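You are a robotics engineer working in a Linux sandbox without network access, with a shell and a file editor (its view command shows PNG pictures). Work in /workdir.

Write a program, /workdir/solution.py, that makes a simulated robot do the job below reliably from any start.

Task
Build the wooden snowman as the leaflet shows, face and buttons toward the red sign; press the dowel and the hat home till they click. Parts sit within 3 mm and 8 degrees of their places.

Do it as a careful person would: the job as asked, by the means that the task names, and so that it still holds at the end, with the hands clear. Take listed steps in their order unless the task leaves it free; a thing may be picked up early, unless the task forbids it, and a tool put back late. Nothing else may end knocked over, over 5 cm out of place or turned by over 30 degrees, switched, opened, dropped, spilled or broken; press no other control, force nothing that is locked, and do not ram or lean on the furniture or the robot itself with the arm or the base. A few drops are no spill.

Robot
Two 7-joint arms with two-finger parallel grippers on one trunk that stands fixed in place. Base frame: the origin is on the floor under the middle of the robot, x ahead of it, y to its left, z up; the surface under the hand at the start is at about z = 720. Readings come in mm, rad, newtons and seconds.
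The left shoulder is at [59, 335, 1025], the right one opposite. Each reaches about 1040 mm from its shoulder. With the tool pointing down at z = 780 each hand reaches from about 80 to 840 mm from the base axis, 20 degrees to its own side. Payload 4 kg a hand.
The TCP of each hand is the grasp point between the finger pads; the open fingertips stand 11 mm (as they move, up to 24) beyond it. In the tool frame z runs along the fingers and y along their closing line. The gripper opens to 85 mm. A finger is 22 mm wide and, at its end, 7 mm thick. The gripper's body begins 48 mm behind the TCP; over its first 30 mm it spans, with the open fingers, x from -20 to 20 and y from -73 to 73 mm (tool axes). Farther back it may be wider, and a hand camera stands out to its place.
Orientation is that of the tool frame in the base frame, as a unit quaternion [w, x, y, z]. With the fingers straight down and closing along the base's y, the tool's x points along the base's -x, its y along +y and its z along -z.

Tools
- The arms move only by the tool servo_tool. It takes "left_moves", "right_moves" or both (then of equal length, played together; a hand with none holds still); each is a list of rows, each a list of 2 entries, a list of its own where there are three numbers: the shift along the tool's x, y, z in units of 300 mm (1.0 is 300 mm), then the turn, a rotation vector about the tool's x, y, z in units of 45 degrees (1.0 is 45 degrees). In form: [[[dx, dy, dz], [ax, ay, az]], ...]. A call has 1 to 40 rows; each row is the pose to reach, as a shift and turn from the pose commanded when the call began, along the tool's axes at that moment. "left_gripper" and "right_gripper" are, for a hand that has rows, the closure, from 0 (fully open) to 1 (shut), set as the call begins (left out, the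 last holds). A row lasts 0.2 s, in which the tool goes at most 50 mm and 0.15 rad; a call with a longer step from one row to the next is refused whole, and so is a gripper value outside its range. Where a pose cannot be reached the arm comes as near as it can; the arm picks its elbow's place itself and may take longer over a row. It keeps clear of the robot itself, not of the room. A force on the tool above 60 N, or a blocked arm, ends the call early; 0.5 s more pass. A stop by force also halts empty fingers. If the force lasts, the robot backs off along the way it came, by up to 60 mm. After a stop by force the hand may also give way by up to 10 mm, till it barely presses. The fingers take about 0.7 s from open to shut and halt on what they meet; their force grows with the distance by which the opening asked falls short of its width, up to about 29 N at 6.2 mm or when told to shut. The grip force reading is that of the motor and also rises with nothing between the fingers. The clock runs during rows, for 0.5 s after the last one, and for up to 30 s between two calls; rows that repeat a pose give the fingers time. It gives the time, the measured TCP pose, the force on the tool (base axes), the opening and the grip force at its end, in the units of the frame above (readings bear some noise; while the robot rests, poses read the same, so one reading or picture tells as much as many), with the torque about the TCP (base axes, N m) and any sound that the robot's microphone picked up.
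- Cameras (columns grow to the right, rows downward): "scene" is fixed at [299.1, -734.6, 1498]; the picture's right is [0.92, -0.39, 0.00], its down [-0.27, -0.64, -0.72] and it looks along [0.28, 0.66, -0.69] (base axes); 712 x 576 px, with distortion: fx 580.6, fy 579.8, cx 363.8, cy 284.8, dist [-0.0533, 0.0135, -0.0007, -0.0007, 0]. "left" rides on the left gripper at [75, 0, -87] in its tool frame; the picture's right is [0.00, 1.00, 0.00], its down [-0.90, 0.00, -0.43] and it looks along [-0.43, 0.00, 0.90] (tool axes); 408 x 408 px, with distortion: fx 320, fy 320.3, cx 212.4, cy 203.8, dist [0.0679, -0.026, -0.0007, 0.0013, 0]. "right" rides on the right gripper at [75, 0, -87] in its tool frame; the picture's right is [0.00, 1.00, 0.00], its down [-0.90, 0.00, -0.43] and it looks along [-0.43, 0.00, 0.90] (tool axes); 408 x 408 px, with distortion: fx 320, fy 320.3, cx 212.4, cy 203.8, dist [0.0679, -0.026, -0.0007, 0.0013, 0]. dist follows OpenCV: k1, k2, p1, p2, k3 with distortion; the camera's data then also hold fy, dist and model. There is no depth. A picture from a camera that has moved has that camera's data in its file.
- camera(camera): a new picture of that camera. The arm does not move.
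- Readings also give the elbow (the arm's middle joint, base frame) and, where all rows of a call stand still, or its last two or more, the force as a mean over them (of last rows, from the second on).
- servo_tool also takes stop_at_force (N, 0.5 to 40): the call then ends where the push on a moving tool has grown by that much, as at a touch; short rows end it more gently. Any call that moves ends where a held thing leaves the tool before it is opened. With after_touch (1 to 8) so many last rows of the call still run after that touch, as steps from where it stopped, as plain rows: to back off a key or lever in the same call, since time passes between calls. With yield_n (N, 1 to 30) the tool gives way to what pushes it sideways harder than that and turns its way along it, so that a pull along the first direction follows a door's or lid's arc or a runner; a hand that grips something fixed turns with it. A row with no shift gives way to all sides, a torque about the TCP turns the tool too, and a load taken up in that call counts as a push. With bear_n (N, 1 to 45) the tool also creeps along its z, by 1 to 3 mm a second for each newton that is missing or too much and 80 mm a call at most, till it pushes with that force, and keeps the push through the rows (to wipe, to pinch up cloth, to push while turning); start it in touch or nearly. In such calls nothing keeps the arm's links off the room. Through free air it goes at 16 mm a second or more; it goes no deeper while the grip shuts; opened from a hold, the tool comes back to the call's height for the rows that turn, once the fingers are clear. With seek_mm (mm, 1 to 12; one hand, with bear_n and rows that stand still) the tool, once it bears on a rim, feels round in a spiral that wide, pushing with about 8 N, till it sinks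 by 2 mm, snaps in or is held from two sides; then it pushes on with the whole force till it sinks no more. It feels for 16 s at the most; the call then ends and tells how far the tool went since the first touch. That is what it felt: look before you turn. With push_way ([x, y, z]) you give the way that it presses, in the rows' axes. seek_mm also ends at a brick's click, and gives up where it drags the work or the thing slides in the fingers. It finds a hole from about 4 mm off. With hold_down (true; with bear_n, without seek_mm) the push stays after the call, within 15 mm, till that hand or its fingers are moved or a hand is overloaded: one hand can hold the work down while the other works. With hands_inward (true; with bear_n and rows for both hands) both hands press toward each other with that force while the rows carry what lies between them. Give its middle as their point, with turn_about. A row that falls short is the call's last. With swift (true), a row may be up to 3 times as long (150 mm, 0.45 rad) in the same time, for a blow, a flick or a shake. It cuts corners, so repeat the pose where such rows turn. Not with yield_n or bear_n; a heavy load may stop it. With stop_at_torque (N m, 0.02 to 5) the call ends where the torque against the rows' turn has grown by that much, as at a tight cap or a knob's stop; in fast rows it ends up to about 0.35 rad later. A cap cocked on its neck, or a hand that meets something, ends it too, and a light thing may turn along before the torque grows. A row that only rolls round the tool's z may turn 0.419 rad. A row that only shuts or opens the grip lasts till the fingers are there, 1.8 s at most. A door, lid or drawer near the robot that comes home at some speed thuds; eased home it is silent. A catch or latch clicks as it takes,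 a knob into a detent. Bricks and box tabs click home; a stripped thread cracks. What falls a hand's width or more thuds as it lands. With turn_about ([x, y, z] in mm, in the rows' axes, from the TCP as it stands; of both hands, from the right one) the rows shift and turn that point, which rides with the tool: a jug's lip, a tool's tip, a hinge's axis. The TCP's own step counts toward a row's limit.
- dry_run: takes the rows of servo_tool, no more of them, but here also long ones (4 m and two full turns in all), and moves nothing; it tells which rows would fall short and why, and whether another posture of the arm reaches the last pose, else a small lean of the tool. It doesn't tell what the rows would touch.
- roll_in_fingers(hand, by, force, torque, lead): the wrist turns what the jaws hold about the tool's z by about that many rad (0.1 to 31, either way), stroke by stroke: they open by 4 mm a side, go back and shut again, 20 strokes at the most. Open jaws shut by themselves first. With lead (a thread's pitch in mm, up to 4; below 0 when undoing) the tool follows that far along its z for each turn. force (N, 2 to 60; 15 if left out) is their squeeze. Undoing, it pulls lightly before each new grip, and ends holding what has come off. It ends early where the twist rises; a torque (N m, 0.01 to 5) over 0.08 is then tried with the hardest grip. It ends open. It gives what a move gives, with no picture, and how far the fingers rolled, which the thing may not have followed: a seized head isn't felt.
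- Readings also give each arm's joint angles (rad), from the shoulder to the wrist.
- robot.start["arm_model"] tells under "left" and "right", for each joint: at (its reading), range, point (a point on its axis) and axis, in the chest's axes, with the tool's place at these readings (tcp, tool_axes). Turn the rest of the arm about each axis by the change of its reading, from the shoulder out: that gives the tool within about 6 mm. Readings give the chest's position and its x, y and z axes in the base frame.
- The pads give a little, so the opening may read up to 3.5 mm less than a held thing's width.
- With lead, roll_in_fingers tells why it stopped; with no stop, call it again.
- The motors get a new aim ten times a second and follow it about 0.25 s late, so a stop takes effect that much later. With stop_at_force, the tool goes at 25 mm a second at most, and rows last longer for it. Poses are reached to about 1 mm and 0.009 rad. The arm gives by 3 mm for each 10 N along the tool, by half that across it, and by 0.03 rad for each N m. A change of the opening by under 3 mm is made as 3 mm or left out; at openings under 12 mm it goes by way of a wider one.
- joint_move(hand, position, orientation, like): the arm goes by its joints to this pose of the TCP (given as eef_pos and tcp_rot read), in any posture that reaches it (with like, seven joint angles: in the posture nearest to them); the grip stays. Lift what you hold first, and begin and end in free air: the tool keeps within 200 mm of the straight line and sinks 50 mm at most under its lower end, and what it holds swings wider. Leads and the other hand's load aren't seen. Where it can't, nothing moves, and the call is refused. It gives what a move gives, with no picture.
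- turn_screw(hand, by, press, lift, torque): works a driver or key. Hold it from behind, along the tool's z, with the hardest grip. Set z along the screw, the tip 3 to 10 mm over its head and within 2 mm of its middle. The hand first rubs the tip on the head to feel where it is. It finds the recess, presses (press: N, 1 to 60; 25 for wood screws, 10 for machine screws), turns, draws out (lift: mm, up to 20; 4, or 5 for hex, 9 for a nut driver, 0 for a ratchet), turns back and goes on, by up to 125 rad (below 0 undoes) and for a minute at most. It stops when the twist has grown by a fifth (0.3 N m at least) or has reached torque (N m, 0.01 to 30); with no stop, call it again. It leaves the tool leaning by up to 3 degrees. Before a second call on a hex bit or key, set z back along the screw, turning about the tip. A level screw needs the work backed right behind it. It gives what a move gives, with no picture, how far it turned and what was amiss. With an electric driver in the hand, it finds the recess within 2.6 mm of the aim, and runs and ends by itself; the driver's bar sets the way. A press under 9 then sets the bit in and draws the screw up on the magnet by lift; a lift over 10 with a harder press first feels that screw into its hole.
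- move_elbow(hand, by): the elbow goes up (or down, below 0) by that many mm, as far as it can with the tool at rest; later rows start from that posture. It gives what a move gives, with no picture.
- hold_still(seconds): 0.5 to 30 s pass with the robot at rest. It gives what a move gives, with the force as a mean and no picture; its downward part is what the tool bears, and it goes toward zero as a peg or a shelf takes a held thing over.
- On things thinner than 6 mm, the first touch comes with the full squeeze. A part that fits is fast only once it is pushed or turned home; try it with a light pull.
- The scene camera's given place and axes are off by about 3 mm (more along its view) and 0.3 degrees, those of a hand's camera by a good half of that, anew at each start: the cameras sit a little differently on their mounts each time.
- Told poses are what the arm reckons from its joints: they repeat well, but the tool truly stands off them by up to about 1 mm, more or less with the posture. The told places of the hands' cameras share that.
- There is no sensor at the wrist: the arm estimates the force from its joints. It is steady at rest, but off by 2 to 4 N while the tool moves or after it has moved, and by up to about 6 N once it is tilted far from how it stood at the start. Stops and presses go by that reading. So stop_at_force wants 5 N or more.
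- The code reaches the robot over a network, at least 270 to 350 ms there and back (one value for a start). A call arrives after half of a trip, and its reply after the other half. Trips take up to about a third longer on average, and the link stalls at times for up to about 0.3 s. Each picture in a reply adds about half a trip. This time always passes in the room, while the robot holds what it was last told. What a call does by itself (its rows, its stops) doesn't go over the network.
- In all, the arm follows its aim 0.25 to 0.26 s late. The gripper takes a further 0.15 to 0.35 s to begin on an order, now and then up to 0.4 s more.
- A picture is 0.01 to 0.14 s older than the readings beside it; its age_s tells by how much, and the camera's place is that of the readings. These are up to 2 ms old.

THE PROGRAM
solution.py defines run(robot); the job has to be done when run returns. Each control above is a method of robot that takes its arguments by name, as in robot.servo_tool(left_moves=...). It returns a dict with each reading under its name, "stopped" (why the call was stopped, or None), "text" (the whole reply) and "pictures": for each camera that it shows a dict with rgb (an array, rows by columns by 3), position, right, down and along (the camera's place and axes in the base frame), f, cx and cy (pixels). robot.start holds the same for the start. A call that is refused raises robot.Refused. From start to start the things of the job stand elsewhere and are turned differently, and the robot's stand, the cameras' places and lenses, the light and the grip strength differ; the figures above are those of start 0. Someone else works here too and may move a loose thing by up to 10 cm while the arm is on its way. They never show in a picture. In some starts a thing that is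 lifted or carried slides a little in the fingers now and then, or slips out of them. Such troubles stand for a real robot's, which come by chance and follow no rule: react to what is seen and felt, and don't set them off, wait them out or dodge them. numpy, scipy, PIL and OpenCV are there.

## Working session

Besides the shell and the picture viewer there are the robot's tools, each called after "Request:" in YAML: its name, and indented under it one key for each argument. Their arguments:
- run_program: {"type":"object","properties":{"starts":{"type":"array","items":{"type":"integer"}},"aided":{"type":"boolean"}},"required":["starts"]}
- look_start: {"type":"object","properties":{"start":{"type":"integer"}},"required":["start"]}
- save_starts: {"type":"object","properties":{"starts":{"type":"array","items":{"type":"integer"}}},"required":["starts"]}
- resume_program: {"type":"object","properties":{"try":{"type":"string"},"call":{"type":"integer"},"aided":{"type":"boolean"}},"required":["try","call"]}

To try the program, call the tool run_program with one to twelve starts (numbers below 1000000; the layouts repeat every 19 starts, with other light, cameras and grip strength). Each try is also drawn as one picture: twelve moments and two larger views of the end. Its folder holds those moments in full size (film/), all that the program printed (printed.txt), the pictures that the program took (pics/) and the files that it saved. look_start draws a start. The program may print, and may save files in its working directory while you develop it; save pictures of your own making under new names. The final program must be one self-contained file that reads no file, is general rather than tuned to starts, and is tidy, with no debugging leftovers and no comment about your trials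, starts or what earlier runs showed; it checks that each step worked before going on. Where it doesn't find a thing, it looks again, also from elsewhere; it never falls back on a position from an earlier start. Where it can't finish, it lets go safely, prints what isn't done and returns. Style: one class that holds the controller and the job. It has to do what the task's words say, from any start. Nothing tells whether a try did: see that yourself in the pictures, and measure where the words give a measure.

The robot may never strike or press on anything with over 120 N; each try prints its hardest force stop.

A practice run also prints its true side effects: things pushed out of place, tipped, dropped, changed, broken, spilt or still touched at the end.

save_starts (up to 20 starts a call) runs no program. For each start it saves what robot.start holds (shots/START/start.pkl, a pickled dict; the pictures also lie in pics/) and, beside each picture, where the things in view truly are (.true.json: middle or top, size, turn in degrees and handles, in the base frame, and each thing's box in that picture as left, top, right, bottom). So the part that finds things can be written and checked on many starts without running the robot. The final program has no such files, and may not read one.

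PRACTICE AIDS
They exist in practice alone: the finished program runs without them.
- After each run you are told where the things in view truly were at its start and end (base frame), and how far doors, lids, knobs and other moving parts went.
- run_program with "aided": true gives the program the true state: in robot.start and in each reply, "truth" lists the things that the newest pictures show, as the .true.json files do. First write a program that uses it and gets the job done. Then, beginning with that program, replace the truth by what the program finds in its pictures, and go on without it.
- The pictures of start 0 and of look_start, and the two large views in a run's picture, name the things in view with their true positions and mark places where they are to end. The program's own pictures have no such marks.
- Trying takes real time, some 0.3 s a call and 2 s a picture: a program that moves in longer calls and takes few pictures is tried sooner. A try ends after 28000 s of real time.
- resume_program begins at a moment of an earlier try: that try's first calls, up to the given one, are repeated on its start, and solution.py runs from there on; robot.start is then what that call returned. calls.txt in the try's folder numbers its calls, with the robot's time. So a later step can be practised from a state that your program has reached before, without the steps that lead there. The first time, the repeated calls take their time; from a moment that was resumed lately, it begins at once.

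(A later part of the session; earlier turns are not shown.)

```bash
cd /workdir && cat src/e_motion.py
```

```text
# ---------------------------------------------------------------- the robot and its job

HIGH = 970.0
TRIES = 12
JOINT_STIFFNESS = 1.0e6


class SnowmanBuilder:
    """Controls both arms and builds the snowman step by step, checking each step by eye or by feel."""

    def __init__(self, robot):
        self.robot = robot
        self.readings = dict(robot.start)
        chest = pose(robot.start['chest position'], np.array(robot.start['chest axes']).T)
        self.arms = {hand: arm_of(robot.start['arm_model'][hand], chest) for hand in HANDS}
        self.aim = {hand: self.tool(hand) for hand in HANDS}
        self.slack = dict(self.aim)
        self.mount = {hand: MOUNT for hand in HANDS}
        self.gains = {hand: balance(robot.start['pictures'][hand]['rgb'], None) for hand in HANDS}
        self.held = {hand: None for hand in HANDS}
        self.where = {}
        self.rests = {}
        self.board = None
        self.leaflet = None
        self.calibrated = set()
        self.built = []
        self.clicks = 0
        self.snapped = set()

    # ------------------------------------------------------------ readings

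    def tool(self, hand):
        rotation = Rotation.from_quat(np.roll(self.readings[hand + '_tcp_rot'], -1))
        return pose(self.readings[hand + '_eef_pos'], rotation.as_matrix())

    def joints(self, hand):
        return np.array(self.readings[hand + '_joint angles'])

    def opening(self, hand):
        return min(self.readings[hand + '_gripper_width'], FULL_OPENING)

    def force(self, hand):
        return np.array(self.readings[hand + '_ft_force'])

    def note(self, reply):
        """Takes in a reply, and raises if a hand has lost what it held."""
        self.readings.update(reply)
        self.clicks += any(text.startswith('heard') and ('snap' in text or 'click' in text)
                           for text in reply['text'].splitlines())
        for hand, load in self.held.items():
            if load and self.opening(hand) < 0.5 * load.width:
                self.held[hand], self.aim[hand] = None, self.tool(hand)
                raise RuntimeError(f'the {load.name} slipped out of the fingers')

    def picture(self, hand):
        picture = self.robot.camera(camera=hand)['pictures'][hand]
        self.gains[hand] = balance(picture['rgb'], self.gains[hand])
        return make_view(picture, hand, self.tool(hand), self.mount[hand], self.opening(hand), self.gains[hand])

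    # ------------------------------------------------------------ room to move

    def gaps(self, points, ignore=()):
        """How far each point is from the nearest known thing on the table."""
        gap = np.full(points.shape[:-1], 1e3)
        things = {**{name: (PARTS[name], frame) for name, frame in self.where.items()}, **self.rests}
        for name, (part, frame) in things.items():
            if name not in ignore:
                gap = np.minimum(gap, distance_from(part, frame, points) + 2 * part.soft)
        if self.leaflet is not None:
            ahead, aside, up = np.moveaxis((points - place(self.leaflet)) @ self.leaflet[:3, :3], -1, 0)
            gap = np.minimum(gap, np.hypot(np.maximum(-ahead, 0), np.maximum(np.maximum(abs(aside) - 230, up - 330), 0)))
        return gap

    def hand_balls(self, hand, opening=None):
        balls = gripper_balls(self.opening(hand) if opening is None else opening)
        if self.held[hand] is None:
            return balls
        return np.vstack([balls, balls_of(PARTS[self.held[hand].name], self.held[hand].grip)])

    def clearance(self, hand, joints, opening=None, ignore=()):
        """The least gap in each posture between an arm and the things, the table or the other arm."""
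        points, radii = arm_balls(self.arms[hand], joints, self.hand_balls(hand, opening))
        gap = self.gaps(points, ignore) - radii
        gap = np.minimum(gap, points[..., 2] - radii - np.where(radii < 4, TABLE - 3, BOARD))
        if 'other arm' not in ignore:
            other = OTHER[hand]
            others, sizes = arm_balls(self.arms[other], self.joints(other), self.hand_balls(other))
            gap = np.minimum(gap, (norm(points[..., None, :] - others) - sizes).min(-1) - radii - 15)
        return gap.min(-1)

    # ------------------------------------------------------------ moving

    def servo(self, hand, path, opening=None, **options):
        """Sends the tool through these poses; tells whether it was let go all the way."""
        while path:
            base = inverse(self.aim[hand])
            steps = list(itertools.takewhile(lambda step: norm(turn_of(step)) < 165, (base @ p for p in path[:40])))
            options[hand + '_moves'] = [[(place(s) / 300).tolist(), (turn_of(s) / 45).tolist()] for s in steps]
            if opening is not None:
                options[hand + '_gripper'] = float(np.clip(1 - opening / FULL_OPENING, 0, 1))
            reply = self.robot.servo_tool(**options)
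            self.note(reply)
            if reply['stopped'] or 'short' in reply['text']:
                self.aim[hand] = self.tool(hand)
                if not (self.held[hand] and 'left the tool' in str(reply['stopped'])):
                    return False
                offsets = inverse(self.aim[hand]) @ np.array(path[:len(steps)])
                path = path[(norm(place(offsets)) + 5 * norm(turn_of(offsets))).argmin():]
            else:
                self.aim[hand], path = path[len(steps) - 1], path[len(steps):]
        return True

    def move(self, hand, goal, step=20, opening=None, rest=1, **options):
        return self.servo(hand, line(self.aim[hand], goal, step) + [goal] * rest, opening, **options)

    def set_opening(self, hand, opening):
        self.servo(hand, [self.aim[hand]] * 2, opening)

    def give(self, hand, way):
        """How the tool shifts and turns for each newton that pushes it along a direction."""
        jac = jacobian(*forward(self.arms[hand], self.joints(hand)), 1)
        change, fingers = jac @ jac[:3].T @ way / JOINT_STIFFNESS, self.tool(hand)[:3, 2]
        return np.r_[change[:3] + 0.15 * (way + fingers * (fingers @ way)), np.degrees(change[3:])]

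    def push(self, hand, goal, way, limit, point=np.zeros(3), step=2.5, stay=False):
        """Moves along a direction to a pose in short steps, till a click or a force limit in N, and stays or eases off.

        A point of the tool is steered along its line against the arm's give. Tells how far short it ends."""
        def miss():
            return place(goal @ pose(point)) - place(self.tool(hand) @ pose(point))
        clicks, give, left = self.clicks, self.give(hand, way), miss() @ way
        soft = give[:3] @ way
        free_trim = place(self.aim[hand] @ pose(point)) - place(self.tool(hand) @ pose(point))
        load_trim, lag, blocked, going = np.zeros(3), 0.0, 0.0, True

        def aim(short, lag):
            at = moved(goal, free_trim + load_trim * lag - way * short)
            return nudged(at, give * lag / soft, np.eye(3))
        for _ in range(60):
            if left < 0.4 or lag > limit * soft or self.clicks > clicks or not going:
                break
            stride = min(step, left + 0.3)
            depth, short = left - stride - lag, left - stride * (1 - blocked)
            going = self.move(hand, aim(short, short - depth), step=step + 2)
            before, left = left, miss() @ way
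            lag, blocked = left - depth, np.clip(1.3 - 1.6 * (before - left) / stride, 0, 1)
            if lag < 3:
                free_trim = free_trim + 0.4 * (miss() - way * left)
            else:
                load_trim = load_trim + 0.4 * (miss() - way * left) / lag
        self.slack[hand] = aim(left, 0) if lag > 1.5 and going else self.aim[hand]
        if lag > 1.5 and going and not stay:
            self.move(hand, self.slack[hand], step=8)
        return left

    def routes(self, hand, goal):
        """Ways to a pose, the lowest first; each is a list of legs (by joints or not, poses, postures)."""
        arm, start = self.arms[hand], self.aim[hand]
        step = 30 if self.held[hand] else 45
        top = max(place(start)[2], place(goal)[2])
        for height, back in ((0, 0), (top + 40, 0), (HIGH, 0), (HIGH, 120), (HIGH + 90, 120)):
            first, last = (moved(p, Z * max(0, height - place(p)[2]) + unit(arm.points[1] - place(p)) * [back, back, 0])
                           for p in (start, goal))
            rise, sink = line(start, first, step), line(last, goal, step)
            risen = followed(arm, self.joints(hand), rise)
            if risen is None:
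                continue
            for laps in (0, 1, -1):
                path = line(first, last, step, laps) + sink
                crossed = followed(arm, risen[-1], path) if len(path) < 70 else None
                if crossed is not None:
                    yield height, [(False, rise + path, np.vstack([risen, crossed]))]
            (posture,), (room,) = postures(arm, [last])
            sunk = followed(arm, posture, sink) if room > 0.03 and height >= HIGH else None
            if sunk is not None:
                yield height, [(False, rise, risen), (True, [last], np.linspace(risen[-1], posture, 30)),
                               (False, sink, sunk)]

    def go(self, hand, goal, opening=None, ignore=(), may_park=True):
        """Brings the tool to a pose by a way that touches nothing; tells whether it got there."""
        arm = self.arms[hand]
        (easy,), (room,) = postures(arm, [goal])
        widest = max(self.opening(hand), opening or 0)
        ends = self.clearance(hand, np.array([self.joints(hand), easy]), widest, (*ignore, 'other arm'))
        needed = min(12, ends.min() - 1.5, self.clearance(hand, self.joints(hand), widest, ignore) - 1.5)
        best = None
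        for height, legs in self.routes(hand, goal):
            joints = np.vstack([leg[2] for leg in legs])
            if self.clearance(hand, np.vstack([joints, (joints[1:] + joints[:-1]) / 2]), widest, ignore).min() < needed:
                continue
            strain = max(0, abs(joints[-1] - easy)[:4].max() - 0.3) + 3 * max(0, min(room, 0.3) - joint_room(arm, joints[-1]))
            cost = len(joints) + 100 * strain + 15 * len(legs)
            if best is None or cost < best[0]:
                best = cost, legs
            if strain == 0 and len(joints) < 45:
                break
        if best is None:
            return may_park and self.park(OTHER[hand]) and self.go(hand, goal, opening, ignore, False)
        for by_joints, path, joints in best[1]:
            if by_joints:
                if not self.swing_over(hand, path[0], joints[-1]):
                    return False
            elif not self.servo(hand, path + [path[-1]], opening):
                return False
        return True

    def swing_over(self, hand, goal, posture):
        orientation = np.roll(Rotation.from_matrix(goal[:3, :3]).as_quat(), 1)
        try:
            reply = self.robot.joint_move(hand=hand, position=place(goal).tolist(), orientation=orientation.tolist(),
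                                          like=posture.tolist())
        except self.robot.Refused:
            return False
        self.note(reply)
        self.aim[hand] = self.tool(hand) if reply['stopped'] else goal
        return not reply['stopped']

    def park(self, hand):
        """Takes an empty hand out of the other one's way; tells whether it moved."""
        spot = np.array([430, SIDE[hand] * 430, HIGH + 30])
        if self.held[hand] or norm(place(self.aim[hand]) - spot) < 60:
            return False
        return self.go_to_best(hand, [(tool(spot, azimuth), 0) for azimuth in range(0, 360, 30)], may_park=False)

    def go_to_best(self, hand, choices, opening=None, margin=12, ignore=(), may_park=True):
        """Goes to the best of several (pose, cost) that is in reach and clear; tells whether there was one."""
        if not choices:
            return False
        joints, room = postures(self.arms[hand], [goal for goal, _ in choices])
        costs = [cost for _, cost in choices] + 8 * abs(joints - self.joints(hand)).sum(-1) + cramp(room)
        idle = ('other arm',) if may_park and not self.held[OTHER[hand]] else ()
        usable = (room > 0.12) & (self.clearance(hand, joints, opening, (*ignore, *idle)) > margin)
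        order = [i for i in np.argsort(costs) if usable[i]]
        return any(self.go(hand, choices[i][0], opening, ignore, may_park) for i in order[:8])

    def nearest_to(self, point, choices, opening, margin=12, hands=HANDS):
        """Brings the nearest hand that can to the best of several (pose, cost), and tells which it is."""
        for hand in sorted(hands, key=lambda side: norm(self.arms[side].points[1] - point)):
            if self.go_to_best(hand, choices, opening, margin):
                return hand
        raise RuntimeError('no hand can get there')
```

```bash
cd /workdir && cat src/f_look.py
```

```text
    # ------------------------------------------------------------ finding the things

    def look(self, target, eyes, distance=160, hands=HANDS, ignore=()):
        """A picture of a point from the best of some (direction, cost) that has a free line of sight."""
        steps = np.linspace(30, distance, 14)
        choices = [(along(target + way * distance, -way) @ turn(Z * roll) @ turn(X * -8) @ inverse(MOUNT), cost)
                   for way, cost in eyes if self.gaps(target + np.outer(steps, way), ignore).min() > 10
                   for roll in range(0, 360, 30)]
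        return self.picture(self.nearest_to(target, choices, FULL_OPENING, hands=hands))

    def unhidden(self, view, frame, ignore):
        """A view without the things that stand between its camera and a pose."""
        eye = place(view.camera)
        solids = [solid for name, other in self.where.items() if name not in (*ignore, 'stand', 'dowel')
                  and norm(place(other) - eye) < norm(place(frame) - eye) for solid in solids_of(PARTS[name], other)]
        if 'dowel' in self.built and 'dowel' not in ignore:
            above = (inverse(self.where['dowel']) @ frame)[2, 3] + 10
            solids += solids_of(cut(PARTS['dowel'], min(above, 70), 80), self.where['dowel'])
        return covered(view, solids, 3)

    def overview(self, round_number):
        """Pictures of the whole table from above, from other places in each round."""
        x, tilt = ((590, 25.5), (500, 25.5), (640, 45))[round_number % 3]
        views = []
        for hand, y in (('left', 330), ('right', -110), ('right', -370), ('left', 90)):
            if self.go(hand, viewpoint(np.array([x, y, BOARD]), 450, tool((0, 0, 0), 0, tilt, 180)[:3, :3], 0)):
                views.append(self.picture(hand))
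        return views

    def survey(self, wanted):
        """Finds the loose things anew, and looks from elsewhere as long as one of the wanted ones is missing."""
        for round_number in range(3):
            views = self.overview(round_number)
            if self.leaflet is None:
                self.leaflet, self.board = leaflet_in(views), board_in(views)
            solids = [solid for name in self.built for solid in solids_of(PARTS[name], self.where[name])]
            if self.leaflet is not None:
                solids.append(box(self.leaflet @ pose(Z * 100), 1, 215, 100))
            self.identify([covered(view, solids, 2) for view in views])
            if all(name in self.where for name in wanted):
                return
        raise RuntimeError('cannot see the ' + ' or the '.join(name for name in wanted if name not in self.where))

    def identify(self, views):
        """Gives each loose part the likeliest place that the views show and that no likelier part takes."""
        loose = [name for name in STEPS if name not in self.built]
        if 'stand' not in self.where:
            loose.append('stand')
        for name in loose:
            self.where.pop(name, None)
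        for rank, least in ((0, 0.55), (1, 0.5), (0, 0.35), (1, 0.35)):
            found = [(score, name, frame) for name in loose if name not in self.where
                     for model, frames in restings(name)[rank:rank + 1] for score, frame in sightings(model, frames, views)]
            for score, name, frame in sorted(found, key=lambda entry: -entry[0]):
                taken = any(norm((place(frame) - place(self.where[other]))[:2]) < 18 for other in loose if other in self.where)
                if score > least and name not in self.where and not taken:
                    self.where[name] = frame
        for name in loose:
            if name in STACKED and name in self.where and 'stand' in self.where \
                    and norm((place(self.where[name]) - place(self.where['stand']))[:2]) < 35:
                self.where[name] = self.seat(name)
        if all(name in loose and name in self.where for name in TWIGS):
            self.where.update(zip(TWIGS, sorted((self.where[name] for name in TWIGS), key=lambda frame: -frame[1, 3])))
        for name in RESTS:
            if name in self.where and name + ' rest' not in self.rests:
                self.note_rest(name)

    def note_rest(self, name):
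        radius, height = RESTS[name]
        at = pose((*place(self.where[name])[:2], BOARD + height / 2))
        self.rests[name + ' rest'] = shape('blue', radius, height / 2, []), at

    def stand_in(self, view):
        """The stand's pose in a view, turned as its sign tells; None if it isn't about where it was."""
        stand = self.where['stand']
        view = self.unhidden(view, stand, ('sign',))
        yaws = range(-20, 21, 10) if 'sign' in self.where else range(0, 360, 10)
        sign, share = recognised(PARTS['sign'], [stand @ turn(Z * yaw) @ SIGN_AT for yaw in yaws], [view],
                                 [2, 2, 0.5, 0, 0, 5], 12)
        stand = along(place(stand), Z, (place(sign) - place(stand)) @ sign[:3, 0] * sign[:3, 0])
        stand, rim_share = recognised(PARTS['stand'], [stand], [covered(view, solids_of(PARTS['sign'], sign), 6)],
                                      [3, 3, 4, 0, 0, 0])
        return stand if share > 0.5 and rim_share > 0.7 else None

    def set_stand(self, stand):
        """Notes the stand's pose, and with it that of everything on it."""
        stand = pose((*place(stand)[:2], BOARD + PARTS['stand'].half), stand[:3, :3])
        change = stand @ inverse(self.where['stand'])
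        for name, frame in self.where.items():
            if name in self.built or name in STEPS and self.is_mounted(name, frame):
                self.where[name] = change @ frame
        self.where['stand'], self.where['sign'] = stand, stand @ SIGN_AT

    def find_stand(self):
        """Measures where the stand is now and where its sign faces."""
        for attempt in range(3):
            eyes = [(heading(180 + aside + 100 * attempt, rise), abs(aside) / 3 + abs(rise - 55))
                    for aside in range(-60, 61, 30) for rise in (40, 55, 70)]
            stand = self.stand_in(self.look(place(self.where['stand']), eyes, 230, ignore=('stand', 'sign', *STEPS)))
            if stand is not None:
                return self.set_stand(stand)
            found = sightings(PARTS['stand'], restings('stand')[0][1], self.overview(attempt))
            if found:
                self.set_stand(pose(place(found[0][1]), self.where['stand'][:3, :3]))
                del self.where['sign']
        raise RuntimeError('cannot see the stand with its sign')

    def calibrate(self, hand):
        """Measures how a camera sits on its hand, from pictures of the stand with the hand rolled four ways."""
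        top = place(self.where['stand']) + Z * PARTS['stand'].half
        azimuth = bearing(top - self.arms[hand].points[1])
        views, stands = [], []
        for roll, distance in ((180, 240), (180, 150), (-70 * SIDE[hand], 150), (0, 150)):
            choices = [(viewpoint(top, distance + more, tool(top, azimuth, 25, roll + aside)[:3, :3], 0), more + abs(aside))
                       for more in (0, 40) for aside in (0, -30, 30)]
            if self.go_to_best(hand, choices):
                view = self.picture(hand)
                stand = self.stand_in(view)
                if stand is not None:
                    views.append(covered(view, solids_of(PARTS['sign'], stand @ SIGN_AT), 6))
                    stands.append(stand)
                    self.set_stand(stand)
        if len(views) < 3 or np.ptp(place(np.array(stands)), axis=0)[:2].max() > 12:
            raise RuntimeError(f'the {hand} camera did not get a steady sight of the stand')
        self.mount[hand], middle = fitted_mount(views, stands)
        self.set_stand(pose(middle, self.where['stand'][:3, :3]))
        self.calibrated.add(hand)

    def model(self, name, frame):
        """The model of as much of a part as shows at this pose."""
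        if name == 'dowel' and frame[2, 2] > 0.9:
            return STANDING_DOWEL
        return cut(PARTS[name], SOCKET_DEPTH - PARTS[name].half, 99) if name in PLUGGED and self.is_mounted(name, frame) \
            else PARTS[name]

    def inspect(self, name):
        """Measures a part's pose from two or more sides; tells whether it was there."""
        part, frame = PARTS[name], self.where[name]
        mounted = self.is_mounted(name, frame)
        guesses = [frame] if mounted else [pose(place(frame), way[:3, :3]) for _, ways in restings(name) for way in ways]
        if name == 'dowel' and not mounted:
            guesses = [guess for guess in guesses if abs(guess[2, 2] - frame[2, 2]) < 0.5]
        rise = 25 if mounted and name != 'scarf' else 45 if part.colour == 'white' or name in ('dowel', 'crown') else 60
        front = bearing(frame[:3, 0]) if mounted and name in ('head', 'buttoned ball') else None
        views, sides = [], []
        for _ in range(5):
            eyes = [(heading(azimuth, up), abs(up - rise) + (0 if front is None else abs(wrapped(azimuth - front)) / 2))
                    for azimuth in range(0, 360, 30) for up in (rise - 15, rise, rise + 15)
                    if all(45 < abs(wrapped(azimuth - side)) < (135 if len(sides) == 1 else 181) for side in sides)]
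            view = self.look(place(frame), eyes, 140 + part.half, ignore=(name, name + ' rest'))
            views.append(self.unhidden(view, frame, (name,)))
            sides.append(bearing(place(view.camera) - place(frame)))
            tilt = 0 if part.colour == 'white' else 6
            frame, share = recognised(self.model(name, frame), guesses, views, [3, 3, 4, tilt, tilt, 8])
            lead = math.inf
            if part.colour == 'white' and share > 0.3:
                frame, lead = likeliest_turn(part, frame, views, mounted)
                frame, share = fit(part, frame, views, [1, 1, 1, 2, 2, 4], reaches=(4, 2.5, 1.5))
                front = None if part.round else bearing(frame[:3, 0])
            self.trace(name, frame, share, lead, views)
            if share < (0.3 if len(views) == 1 else 0.5):
                return False
            if len(views) > 1 and lead > 1.0:
                self.where[name] = self.settled(name, banded(frame, views) if name == 'crown' else frame)
                return True
        return False

    def settled(self, name, frame):
        """A measured pose, made level and set on its support where it nearly is."""
        part, frame = PARTS[name], righted(name, frame)
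        if self.is_mounted(name, frame) and name not in ('large ball', 'buttoned ball', 'scarf', 'head', 'brim'):
            return frame
        way = frame[:3, 2]
        if name == 'dowel' and way[2] > 0.9:
            return moved(frame, way * (BOARD - underside(part, frame)))
        level = Z * np.sign(way[2]) if abs(way[2]) > 0.7 else unit(way * [1, 1, 0])
        if norm(swing(way, level)) < 5:
            frame = turned(frame, swing(way, level))
        if name in PLUGGED and frame[2, 0] > 0.97:
            frame = along(place(frame), frame[:3, 2], Z)
        gaps = [height - underside(part, frame) for height in (TABLE, BOARD)]
        gaps += [BOARD + part.raised - frame[2, 3]] if part.raised else []
        gaps += [self.seat(name)[2, 3] - frame[2, 3]] if name in STACKED else []
        gap = min(gaps, key=abs)
        return moved(frame, Z * gap) if abs(gap) < 2.5 else frame

    def locate(self, name):
        """Measures where a part is, and searches the table for it if it isn't where it was."""
        if name in self.where and self.inspect(name):
            return
        self.where.pop(name, None)
        self.find_stand()
        self.survey([name])
        if not self.inspect(name):
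            raise RuntimeError(f'cannot make out how the {name} lies')
```

```bash
cd /workdir && sed -n 1,250p src/g_job.py
```

```text
    # ------------------------------------------------------------ planning

    def seat(self, name):
        """The pose in which the leaflet shows a part."""
        if name in PLUGGED:
            host, way, distance = PLUGGED[name]
            return self.where[host] @ along(way * distance, way, Z)
        return self.where['stand'] @ pose(Z * STACKED[name])

    def is_mounted(self, name, frame):
        """Whether a part at this pose is in the stand, on the dowel or in its socket, home or not."""
        if name in PLUGGED and PLUGGED[name][0] not in self.built or name != 'dowel' and 'dowel' not in self.built:
            return False
        offset = inverse(self.seat(name)) @ frame
        return norm(place(offset)[:2]) < 10 and abs(offset[2, 2]) > 0.9 and place(offset)[2] > -6 \
            and self.depth(name, frame) > 0

    def depth(self, name, frame):
        """How far a part's leading end is past the mouth."""
        return (place(frame) - self.mouth(name)) @ self.way_in(name) + PARTS[name].half

    def mouth(self, name):
        """Where a part's leading end meets what it goes onto or into."""
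        host = HOSTS[name]
        way, reach = (PLUGGED[name][1], PARTS[host].radius) if name in PLUGGED else (Z, PARTS[host].half)
        return place(self.where[host] @ pose(way * reach))

    def way_in(self, name):
        return -self.seat(name)[:3, 2]

    def way_out(self, name, frame):
        """The straight shift that takes a part from a pose into free air."""
        if not self.is_mounted(name, frame):
            return frame[:3, 2] * 45 if name == 'dowel' and frame[2, 2] > 0.9 else Z * 25
        return self.mouth(name) - self.way_in(name) * (PARTS[name].half + 10) - place(frame)

    def grasps(self, name, frame):
        """The tool poses, in a part's frame, that take it as deep as the fingertips may go where it lies; their costs."""
        part, mounted = PARTS[name], self.is_mounted(name, frame)
        on_rest = part.raised and abs(frame[2, 3] - BOARD - part.raised) < 3
        up, height = Z, frame[2, 3] - (BOARD if on_rest or mounted and name in PLUGGED else underside(part, frame))
        if name == 'scarf':
            up, height = frame[:3, 2], part.half
        corners = box(pose(), 11, part.radius + 12, 0)
        tools, costs = [], []
        for hold, spare, cost in holds(name, on_rest):
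            at = frame @ hold
            if at[2, 2] < (0.1 if mounted else -0.35) and abs(at[2, 1]) < 0.5:
                room = height + ((carried(at, corners) - place(frame)) @ up).min() - min(2, 0.06 * height)
                short = max(0, -room / max(-at[:3, 2] @ up, 0.1))
                if short < spare:
                    tools.append(hold @ pose(-Z * (short + fingertip(part.width))))
                    costs.append(cost + 60 / (spare + 2 - short) + 100 * abs(at[2, 1]))
        return np.array(tools).reshape(-1, 4, 4), np.array(costs)

    def rate(self, hand, name, frame, tools):
        """The cost of each way to hold a part at a pose and on the way out of it; infinite where it can't be done."""
        costs, at = np.full(len(tools), np.inf), frame @ tools
        fair = (at[:, 2, 2] < 0.2) & (abs(at[:, 2, 1]) < 0.75)
        if fair.any():
            at = at[fair]
            goals = np.concatenate([at, moved(at, self.way_out(name, frame)), at @ pose(-Z * 50)])
            joints, room = postures(self.arms[hand], goals)
            gap = np.minimum(*(self.clearance(hand, joints, opening, (name, name + ' rest', 'other arm'))
                               for opening in (PARTS[name].width, self.gape(name))))
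            each = np.where((room > 0.15) & (gap > 0.3), cramp(room) + 2 * np.maximum(10 - gap, 0), np.inf)
            costs[fair] = each.reshape(3, -1).max(0)
        return costs

    def gape(self, name):
        return 2 * PARTS[name].radius + min(16, 2.5 * PARTS[name].radius)

    def seats(self, name, hand):
        """The poses on the snowman to which a hand could bring a part next, with their costs."""
        part, seat, frame = PARTS[name], self.seat(name), self.where[name]
        if name in PLUGGED:
            return [(seat @ turn(Z * 35 * SIDE[hand] * (name == 'nose')), 0)]
        if part.round:
            return [(seat @ turn(Z * yaw), 0) for yaw in range(0, 360, 30)]
        off = abs(turn_of(inverse(seat) @ frame)[2]) if self.is_mounted(name, frame) and frame[2, 2] > 0 else 360
        return [(seat, 0)] + [(seat @ turn(Z * yaw), 100 + abs(yaw)) for yaw in range(-150, 181, 30)
                              if 0 < abs(yaw) < off - 15]

    def stopovers(self, name):
        """The poses on the board from which a part may be easier to bring to its seat, with their costs."""
        part, frame = PARTS[name], self.where[name]
        ways = [] if name == 'dowel' and frame[2, 2] > 0.9 else [pose(axes=frame[:3, :3])]
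        if name in PLUGGED:
            ways = [along((0, 0, 0), X, Z)]
        elif name != 'dowel':
            tipped = [turn(heading(bearing(frame[:3, 2]) + a) * 90) @ ways[0] for a in range(0, 360, 45)]
            ways += [pose()] + [way for way in tipped if way[2, 2] > frame[2, 2] + 0.7]
        for way, spot, yaw in itertools.product(sorted(ways, key=lambda way: -way[2, 2]), self.free_spots(name),
                                                range(0, 360, 60)):
            target = pose(spot + Z * (BOARD - underside(part, way))) @ turn(Z * yaw) @ way
            onward = self.best_move(name, target, self.seats).cost if name in PLUGGED else -200 * way[2, 2]
            yield target, onward

    def free_spots(self, name):
        """Two places on the board, in reach of both hands, that lie farthest from everything."""
        spots = np.array([(x, y, BOARD) for x in range(460, 620, 20) for y in range(-240, 241, 20)], float)
        room = self.gaps(spots + Z * 15)
        if self.board is not None:
            inside = [cv2.pointPolygonTest(self.board, (x, y), True) for x, y, _ in spots]
            room = np.minimum(room, 2 * np.array(inside))
        return [spots[side][room[side].argmax()] * [1, 1, 0] for side in (spots[:, 1] > 0, spots[:, 1] < 0)]

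    def best_move(self, name, frame, targets):
        """The best hand and grip that bring a part from a pose to one of its targets, and that target."""
        best = Record(cost=np.inf)
        tools, costs = self.grasps(name, frame)
        for hand in HANDS:
            pick = costs + self.rate(hand, name, frame, tools)
            for target, cost in targets(name, hand):
                usable = np.flatnonzero(pick + cost < best.cost)
                totals = cost + pick[usable] + self.rate(hand, name, target, tools[usable])
                if totals.min(initial=np.inf) < best.cost:
                    best = Record(cost=totals.min(), hand=hand, grip=inverse(tools[usable[totals.argmin()]]), target=target)
        return best

    def plan(self, name):
        """How to bring a part to its seat, or else to a stopover."""
        best = self.best_move(name, self.where[name], self.seats)
        if best.cost == np.inf:
            stopovers = list(self.stopovers(name))
            best = self.best_move(name, self.where[name], lambda *_: stopovers)
        if best.cost == np.inf:
            raise RuntimeError(f'no hand can get at the {name}')
        return best

    # ------------------------------------------------------------ handling

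    def take(self, name, hand, grip):
        """Takes hold of a part, after a last look that it is still there."""
        part, frame = PARTS[name], self.where[name]
        if not self.go(hand, frame @ inverse(grip) @ pose(-Z * 50), self.gape(name)):
            raise RuntimeError(f'there is no free way to the {name}')
        view = self.unhidden(self.picture(hand), frame, (name,))
        seen, share = recognised(self.model(name, frame), [frame], [view], [2, 2, 0.2, 0, 0, 0 if part.round else 1], 20)
        self.trace(name, seen, share, 0, [view])
        if share < 0.45 or norm(place(seen) - place(frame)) > 8:
            raise RuntimeError(f'the {name} is no longer where it was')
        at = seen @ inverse(grip)
        self.move(hand, at @ pose(-Z * 9), step=12)
        self.push(hand, at, at[:3, 2], 3, step=5)
        self.grip(name, hand, seen)

    def grip(self, name, hand, frame):
        """Shuts the fingers on a part that lies between them."""
        part = PARTS[name]
        self.set_opening(hand, part.width - 1 if part.soft else 0)
        if not -5 < self.opening(hand) - part.width < 2:
            self.draw_back(hand, name)
            raise RuntimeError(f'the fingers missed the {name}')
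        grip = inverse(self.tool(hand)) @ frame
        self.held[hand] = Record(name=name, grip=moved(grip, -Y * grip[1, 3]), width=self.opening(hand))
        del self.where[name]

    def let_go(self, hand):
        """Opens the fingers and draws them back."""
        load, self.held[hand] = self.held[hand], None
        self.where[load.name] = self.tool(hand) @ load.grip
        self.draw_back(hand, load.name)

    def draw_back(self, hand, name):
        self.set_opening(hand, self.gape(name))
        self.move(hand, self.aim[hand] @ pose(-Z * 45), step=12)

    def see_load(self, hand, view):
        """Measures how the held part sits in the fingers, in a view from either hand; tells whether it could."""
        load, at = self.held[hand], self.tool(hand)
        frame = at @ load.grip
        part = PARTS[load.name]
        if part.soft:
            part = squashed(part, load.grip[1, :3], self.opening(hand))
        elif load.name in PLUGGED and self.is_mounted(load.name, frame):
            part = cut(part, self.depth(load.name, frame) + 2 - part.half, 99)
        axes = along(place(frame), Z - at[:3, 1] * at[2, 1], np.cross(at[:3, 1], Z))[:3, :3]
        spread = [2, 0, 2, 0, 3, 0] if view.hand != hand else [0, 0.6, 0, 0, 0, 2] if load.name in PLUGGED \
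            else [0.6, 0.6, 2, 1, 2, 3]
        seen, share = fit(part, frame, [view], spread, axes)
        if share < 0.7 and (load.name in STACKED or view.hand != hand):
            starts = [turned(frame, axes[:, 1] * angle, place(at) + axes[:, 2] * 10) for angle in range(-30, 31, 10)]
            fits = [fit(part, match(part, start, view, 30, level=False)[1], [view], [4, 1, 4, 2, 6, 2], axes)
                    for start in starts]
            slid = max(fits, key=lambda entry: entry[1])
            if slid[1] > max(0.55, share + 0.12):
                seen, share = slid
        self.trace(load.name, seen, share, 0, [view], part)
        if share > 0.45:
            load.grip = inverse(at) @ seen
        return share > 0.45

    def sight(self, hand, target):
        """Looks past the held part at what it goes onto or into, and measures both."""
        load = self.held[hand]
        part, host, mouth = PARTS[load.name], HOSTS[load.name], self.mouth(load.name)
        entry = moved(target, self.way_out(load.name, target))
        at = entry @ inverse(load.grip)
        shifts = np.array(list(itertools.product(range(-60, 61, 12), range(-60, 61, 12), (0, 20, 40))))
        shifts = np.concatenate([shifts - at[:3, 2] * back for back in (0, 60, 120)])
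        sights = (mouth - place(at) - shifts) @ at[:3, :3] - CAMERA_AT
        between = CAMERA_AT + sights[:, None] * np.linspace(0.3, 1, 24)[:, None]
        fingers = gripper_balls(self.opening(hand))
        gap = np.minimum(distance_from(part, load.grip, between),
                         (norm(between[..., None, :] - fingers[:, :3]) - fingers[:, 3]).min(-1) - 2)
        if load.name in PLUGGED:
            gap = np.minimum(gap, 6 + self.gaps(carried(at, between) + shifts[:, None], (host,)))
        off_centre = np.degrees(np.arccos(unit(sights) @ CAMERA_WAY))
        costs = np.where((gap.min(-1) > 9) & (off_centre < 26), norm(shifts) + off_centre, np.inf)
        choices = [(moved(at, shifts[i]), costs[i]) for i in np.argsort(costs)[:120] if costs[i] < np.inf]
        if not self.go_to_best(hand, choices, margin=5):
            raise RuntimeError(f'there is no free way to the snowman with the {load.name}')
        view = self.picture(hand)
        if not self.see_load(hand, view) and load.name in STACKED:
            raise RuntimeError(f'cannot see how the {load.name} sits in the fingers')
        view = covered(view, solids_of(part, view.tool @ load.grip), 4)
        for name in dict.fromkeys(('stand', host)):
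            frame, model = self.where[name], DOWEL_TOP if name == 'dowel' else PARTS[name]
            top = frame @ pose(Z * model.half)
            spread = [2, 2, 0.3, 1, 1, 3] if model.colour == 'white' else [2, 2, 0.3, 0, 0, 0]
            seen, share = recognised(model, [frame], [self.unhidden(view, top, (name,))], spread, 12)
            self.trace(name, seen, share, 0, [view], model)
            if share < 0.5 and name == host:
                raise RuntimeError(f'the {host} is not where it was')
            if name == 'dowel':
                foot = place(self.seat(name) @ pose(-Z * model.half))
                way = unit(place(seen @ pose(Z * model.half)) - foot)
                self.where[name] = along(foot + way * model.half, way)
            elif name == host and name != 'stand':
                self.where[name] = seen
            elif share > 0.7:
                self.set_stand(seen)

    def insert(self, hand, target):
        """Brings the held part onto the dowel or into the stand, trying around the place seen if it meets the rim."""
        load = self.held[hand]
        name, attitude = load.name, inverse(self.seat(load.name)) @ target
        tight = name in PRESSED
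        for ahead, aside in ((0, 0), (1.3, 0), (-1.3, 0), (0, 1.3), (0, -1.3), (2.6, 0), (-2.6, 0), (0, 0)):
            self.sight(hand, self.seat(name) @ attitude)
            target, way = self.seat(name) @ attitude, self.way_in(name)
            home = target @ inverse(load.grip)
            across = home[:3, 1]
            entry = moved(home, self.way_out(name, target) + aside * across + ahead * np.cross(across, way))
            lead = place(inverse(home) @ moved(target, way * PARTS[name].half))
            self.move(hand, moved(entry, -way * 3), step=12)
            self.push(hand, moved(entry, way * 16), way, 8 if tight else 4, lead)
            if PARTS[name].soft:
```

```bash
cd /workdir && sed -n 250,483p src/g_job.py
```

```text
            if PARTS[name].soft:
                self.see_load(hand, self.picture(hand))
            self.trace_push(name, 6 - self.depth(name, self.tool(hand) @ load.grip))
            if self.depth(name, self.tool(hand) @ load.grip) > 3:
                if tight:
                    self.push(hand, moved(home, way * 2), way, 16)
                else:
                    self.move(hand, moved(home, -way * min(7, (place(home) - place(entry)) @ way - 16)), step=6)
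                    self.push(hand, home, way, 3, step=4)
                self.trace_push(name, -self.depth(name, self.tool(hand) @ load.grip))
                if self.depth(name, self.tool(hand) @ load.grip) > 7:
                    return
            self.move(hand, entry, step=6)
        raise RuntimeError(f'the {name} does not go in')

    def watch(self, hand):
        """Measures the held part and its host with the other hand's camera, from the side."""
        load = self.held[hand]
        host, way = HOSTS[load.name], self.way_in(load.name)
        eyes = [(heading(bearing(way) + side * aside, rise), abs(aside - 95) + rise)
                for side in (1, -1) for aside in range(75, 116, 10) for rise in (5, 15, 25, 35)]
        view = self.look(self.mouth(load.name), eyes, 140, [OTHER[hand]], (host,))
        view = covered(view, [carried(self.tool(hand), solid) for solid in finger_solids(self.opening(hand))], 4)
        if not self.see_load(hand, self.unhidden(view, self.tool(hand) @ load.grip, ())):
            raise RuntimeError(f'cannot see how the {load.name} sits in the fingers')
        frame = self.where[host]
        view = self.unhidden(covered(view, solids_of(PARTS[load.name], self.tool(hand) @ load.grip), 4), frame, (host,))
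        axes = along(place(frame), Z, way)[:3, :3]
        seen, share = max((fit(PARTS[host], moved(frame, axes[:, 0] * shift), [view], [3, 0, 2, 0, 1, 0], axes)
                           for shift in (0, -4, 4)), key=lambda entry: entry[1])
        self.trace(host, seen, share, 0, [view])
        if share < 0.5:
            raise RuntimeError(f'the {host} is not where it was')
        level = Z * (frame[2, 3] - seen[2, 3])
        self.where[host] = moved(seen, level)
        load.grip = inverse(self.tool(hand)) @ moved(self.tool(hand) @ load.grip, level)

    def plug(self, hand):
        """Plugs the held part into its socket and lets it go, while the other hand holds the snowman down."""
        load, other = self.held[hand], OTHER[hand]
        name = load.name
        full = self.depth(name, self.seat(name))

        def at(depth, up=0, aside=0):
            return self.seat(name) @ pose((up, aside, full - depth)) @ inverse(load.grip)

        def reached():
            return self.depth(name, self.tool(hand) @ load.grip)

        def advance(goal, limit):
            self.push(hand, goal, self.way_in(name), limit, place(load.grip @ pose(-Z * PARTS[name].half)))
            self.trace_push(name, -reached())
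        for _ in range(3):
            if not self.is_mounted(name, self.tool(hand) @ load.grip):
                self.sight(hand, self.seat(name))
                if not self.go(hand, at(-12)):
                    raise RuntimeError(f'there is no free way to the snowman with the {name}')
            self.watch(hand)
            with self.pressing('crown', 10, [other], [at(reached()), at(full)]):
                for offset in ((0, 0), (0, 1.3), (0, -1.3), (1.1, 0), (-1.1, 0)):
                    if reached() < 5 or not self.is_mounted(name, self.tool(hand) @ load.grip):
                        self.move(hand, at(-6, *offset), step=6)
                        advance(at(6.5, *offset), 4)
                    if reached() >= 5:
                        advance(at(full + 2, *offset), 5)
                        return self.let_go(hand)
                self.move(hand, at(-12), step=6)
        raise RuntimeError(f'the {name} does not go in')

    def pinch(self):
        """Presses the nose home by pinching it and the head, which leaves the loose stand where it is."""
        head, way = PARTS['head'], self.way_in('nose')
        span = head.radius + PLUGGED['nose'][2] + PARTS['nose'].half
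        middle = place(self.where['head']) + way * (head.radius - span / 2)
        choices = [(tool(middle, bearing(way) + side * 90, tilt, roll) @ pose(-Z * 68), abs(tilt - 85) + 20 * (roll == 0))
                   for side in (1, -1) for tilt in (80, 85, 90) for roll in (180, 0)]
        hand = self.nearest_to(middle, choices, FULL_OPENING)
        start = self.aim[hand]
        self.move(hand, start @ pose(Z * 60), step=10)
        self.set_opening(hand, span - 5)
        self.trace_push('nose', self.opening(hand))
        if span - 3 < self.opening(hand) < span + 0.8:
            self.snapped.add('nose')
        self.set_opening(hand, FULL_OPENING)
        self.move(hand, start, step=12)
        self.where['nose'] = self.seat('nose')

    def spin(self, hand, target):
        """Turns the held part on the dowel, as far toward the target as the arm can."""
        start = moved(self.aim[hand], Z * 1.5)
        frame = self.tool(hand) @ self.held[hand].grip
        angle = wrapped(bearing(target[:3, 0]) - bearing(frame[:3, 0]))
        path = [turned(start, Z * a, place(frame)) for a in np.linspace(0, angle, 2 + int(abs(angle) / 4))]
        while len(path) > 1 and followed(self.arms[hand], self.joints(hand), path) is None:
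            path.pop()
        self.servo(hand, path + [moved(path[-1], -Z * 1.5)] * 2)

    def set_down(self, hand, target):
        """Stands the held part on the board."""
        at = target @ inverse(self.held[hand].grip)
        if not self.go(hand, moved(at, Z * 25)):
            raise RuntimeError('there is no free way to a free place on the board')
        self.see_load(hand, self.picture(hand))
        self.push(hand, target @ inverse(self.held[hand].grip), -Z, 3, step=6)

    def carry(self, name):
        """Takes a part and brings it to its seat, or else to a place from which that is easier."""
        plan = self.plan(name)
        hand, frame = plan.hand, self.where[name]
        self.trace_plan(name, plan)
        self.take(name, hand, plan.grip)
        if not self.is_mounted(name, plan.target):
            self.move(hand, moved(self.aim[hand], self.way_out(name, frame)), step=10)
            self.set_down(hand, plan.target)
        elif name in PLUGGED:
            if not self.is_mounted(name, frame):
                self.move(hand, moved(self.aim[hand], self.way_out(name, frame)), step=10)
            self.held[hand].grip = self.held[hand].grip @ inverse(plan.target) @ self.seat(name)
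            return self.plug(hand)
        elif self.is_mounted(name, frame) and frame[2, 2] * plan.target[2, 2] > 0.9:
            self.spin(hand, plan.target)
        else:
            self.move(hand, moved(self.aim[hand], self.way_out(name, frame)), step=10)
            clicks = self.clicks
            self.insert(hand, plan.target)
            if self.clicks > clicks:
                self.snapped.add(name)
        self.let_go(hand)

    @contextlib.contextmanager
    def pressing(self, name, limit, hands=HANDS, others=()):
        """Presses on top of a part with the tips of the shut fingers, clear of these poses of the other hand.

        A part that is pressed for its own sake is also brought onto the stand's axis."""
        top = pose(Z * PARTS[name].half)
        end, home = place(self.where[name] @ top), place(self.seat(name) @ top)
        own, wide = gripper_balls(0), gripper_balls(25)
        choices = []
        for azimuth, tilt in itertools.product(range(0, 360, 15), (0, 10, 20, 30, 45, 60)):
            at = tool(end, azimuth, tilt, 180) @ pose((11 if tilt else 0, 0, -fingertip(0)))
            gap = min([50] + [(norm(carried(at, own[:, :3])[:, None] - carried(other, wide[:, :3]))
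                               - own[:, 3:] - wide[:, 3]).min() for other in others])
            if gap > 12:
                choices.append((moved(at, Z * 12), tilt + 4 * max(0, 28 - gap)))
        hand = self.nearest_to(end, choices, 0, 3, hands)
        at, clicks = moved(self.aim[hand], -Z * 12), self.clicks
        tip = place(inverse(at) @ pose(end))
        self.push(hand, moved(at, -Z * 1.5), -Z, 1.5, tip, step=4)
        shift = np.zeros(3) if others else home - end
        short = self.push(hand, moved(at, shift - Z * 3), -Z, limit, tip, stay=True)
        self.trace_push(name, short)
        if self.clicks > clicks:
            self.snapped.add(name)
        self.where[name] = moved(self.where[name], shift)
        try:
            yield
        finally:
            self.move(hand, self.slack[hand], step=8)
            self.move(hand, moved(self.aim[hand], Z * 25), step=8)

    def press(self, name):
        """Presses a part home."""
        with self.pressing(name, 48 if name in PRESSED and name not in self.snapped else 10):
            pass

    # ------------------------------------------------------------ the job

    def fault(self, name):
        """What is wrong with a part as it was last seen, or None."""
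        frame = self.where[name]
        if not self.is_mounted(name, frame) or name in STACKED and frame[2, 2] < 0:
            return 'not in place'
        offset = inverse(self.seat(name)) @ frame
        if name in PRESSED:
            return None if name in self.snapped else 'not pressed home'
        if place(offset)[2] > 2 and name not in self.snapped:
            return 'not in place' if name in TWIGS else 'not pressed home'
        return 'turned' if name in STACKED and not PARTS[name].round and abs(turn_of(offset)[2]) > 3 else None

    def free_hands(self):
        """Lets go of everything safely, and lifts the hands."""
        for hand in HANDS:
            if self.held[hand]:
                name = self.held[hand].name
                frame = self.tool(hand) @ self.held[hand].grip
                if not self.is_mounted(name, frame):
                    spot = min(self.free_spots(name), key=lambda at: norm(at - place(frame)))
                    target = pose(spot, frame[:3, :3])
                    self.set_down(hand, moved(target, Z * (BOARD - underside(PARTS[name], target))))
                self.let_go(hand)

    def do_step(self, name):
        """Works on one step of the leaflet until its part is seen to be right; tells whether it is."""
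        for _ in range(TRIES):
            try:
                self.free_hands()
                if not PARTS[name].round and name in STACKED and self.is_mounted(name, self.where.get(name, pose())):
                    self.find_stand()
                self.locate(name)
                fault = self.fault(name)
                if fault is None:
                    self.built.append(name)
                    return True
                if fault != 'not pressed home':
                    self.carry(name)
                elif name == 'nose':
                    self.pinch()
                else:
                    self.press(name)
            except RuntimeError as trouble:
                print(f'{name}: {trouble}')
        return False

    def prepare(self):
        for _ in range(3):
            try:
                self.survey(['stand'])
                for hand in HANDS:
                    if hand not in self.calibrated:
                        self.calibrate(hand)
                return True
            except RuntimeError as trouble:
                print(trouble)
                self.where.clear()
        return False

    def build(self, steps=STEPS):
        if self.prepare():
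            all(self.do_step(name) for name in steps)
        self.free_hands()
        for hand in HANDS:
            self.park(hand)
        undone = [name for name in STEPS if name not in self.built]
        print('Not done: ' + ', '.join(undone) if undone else 'The snowman is built.')
```

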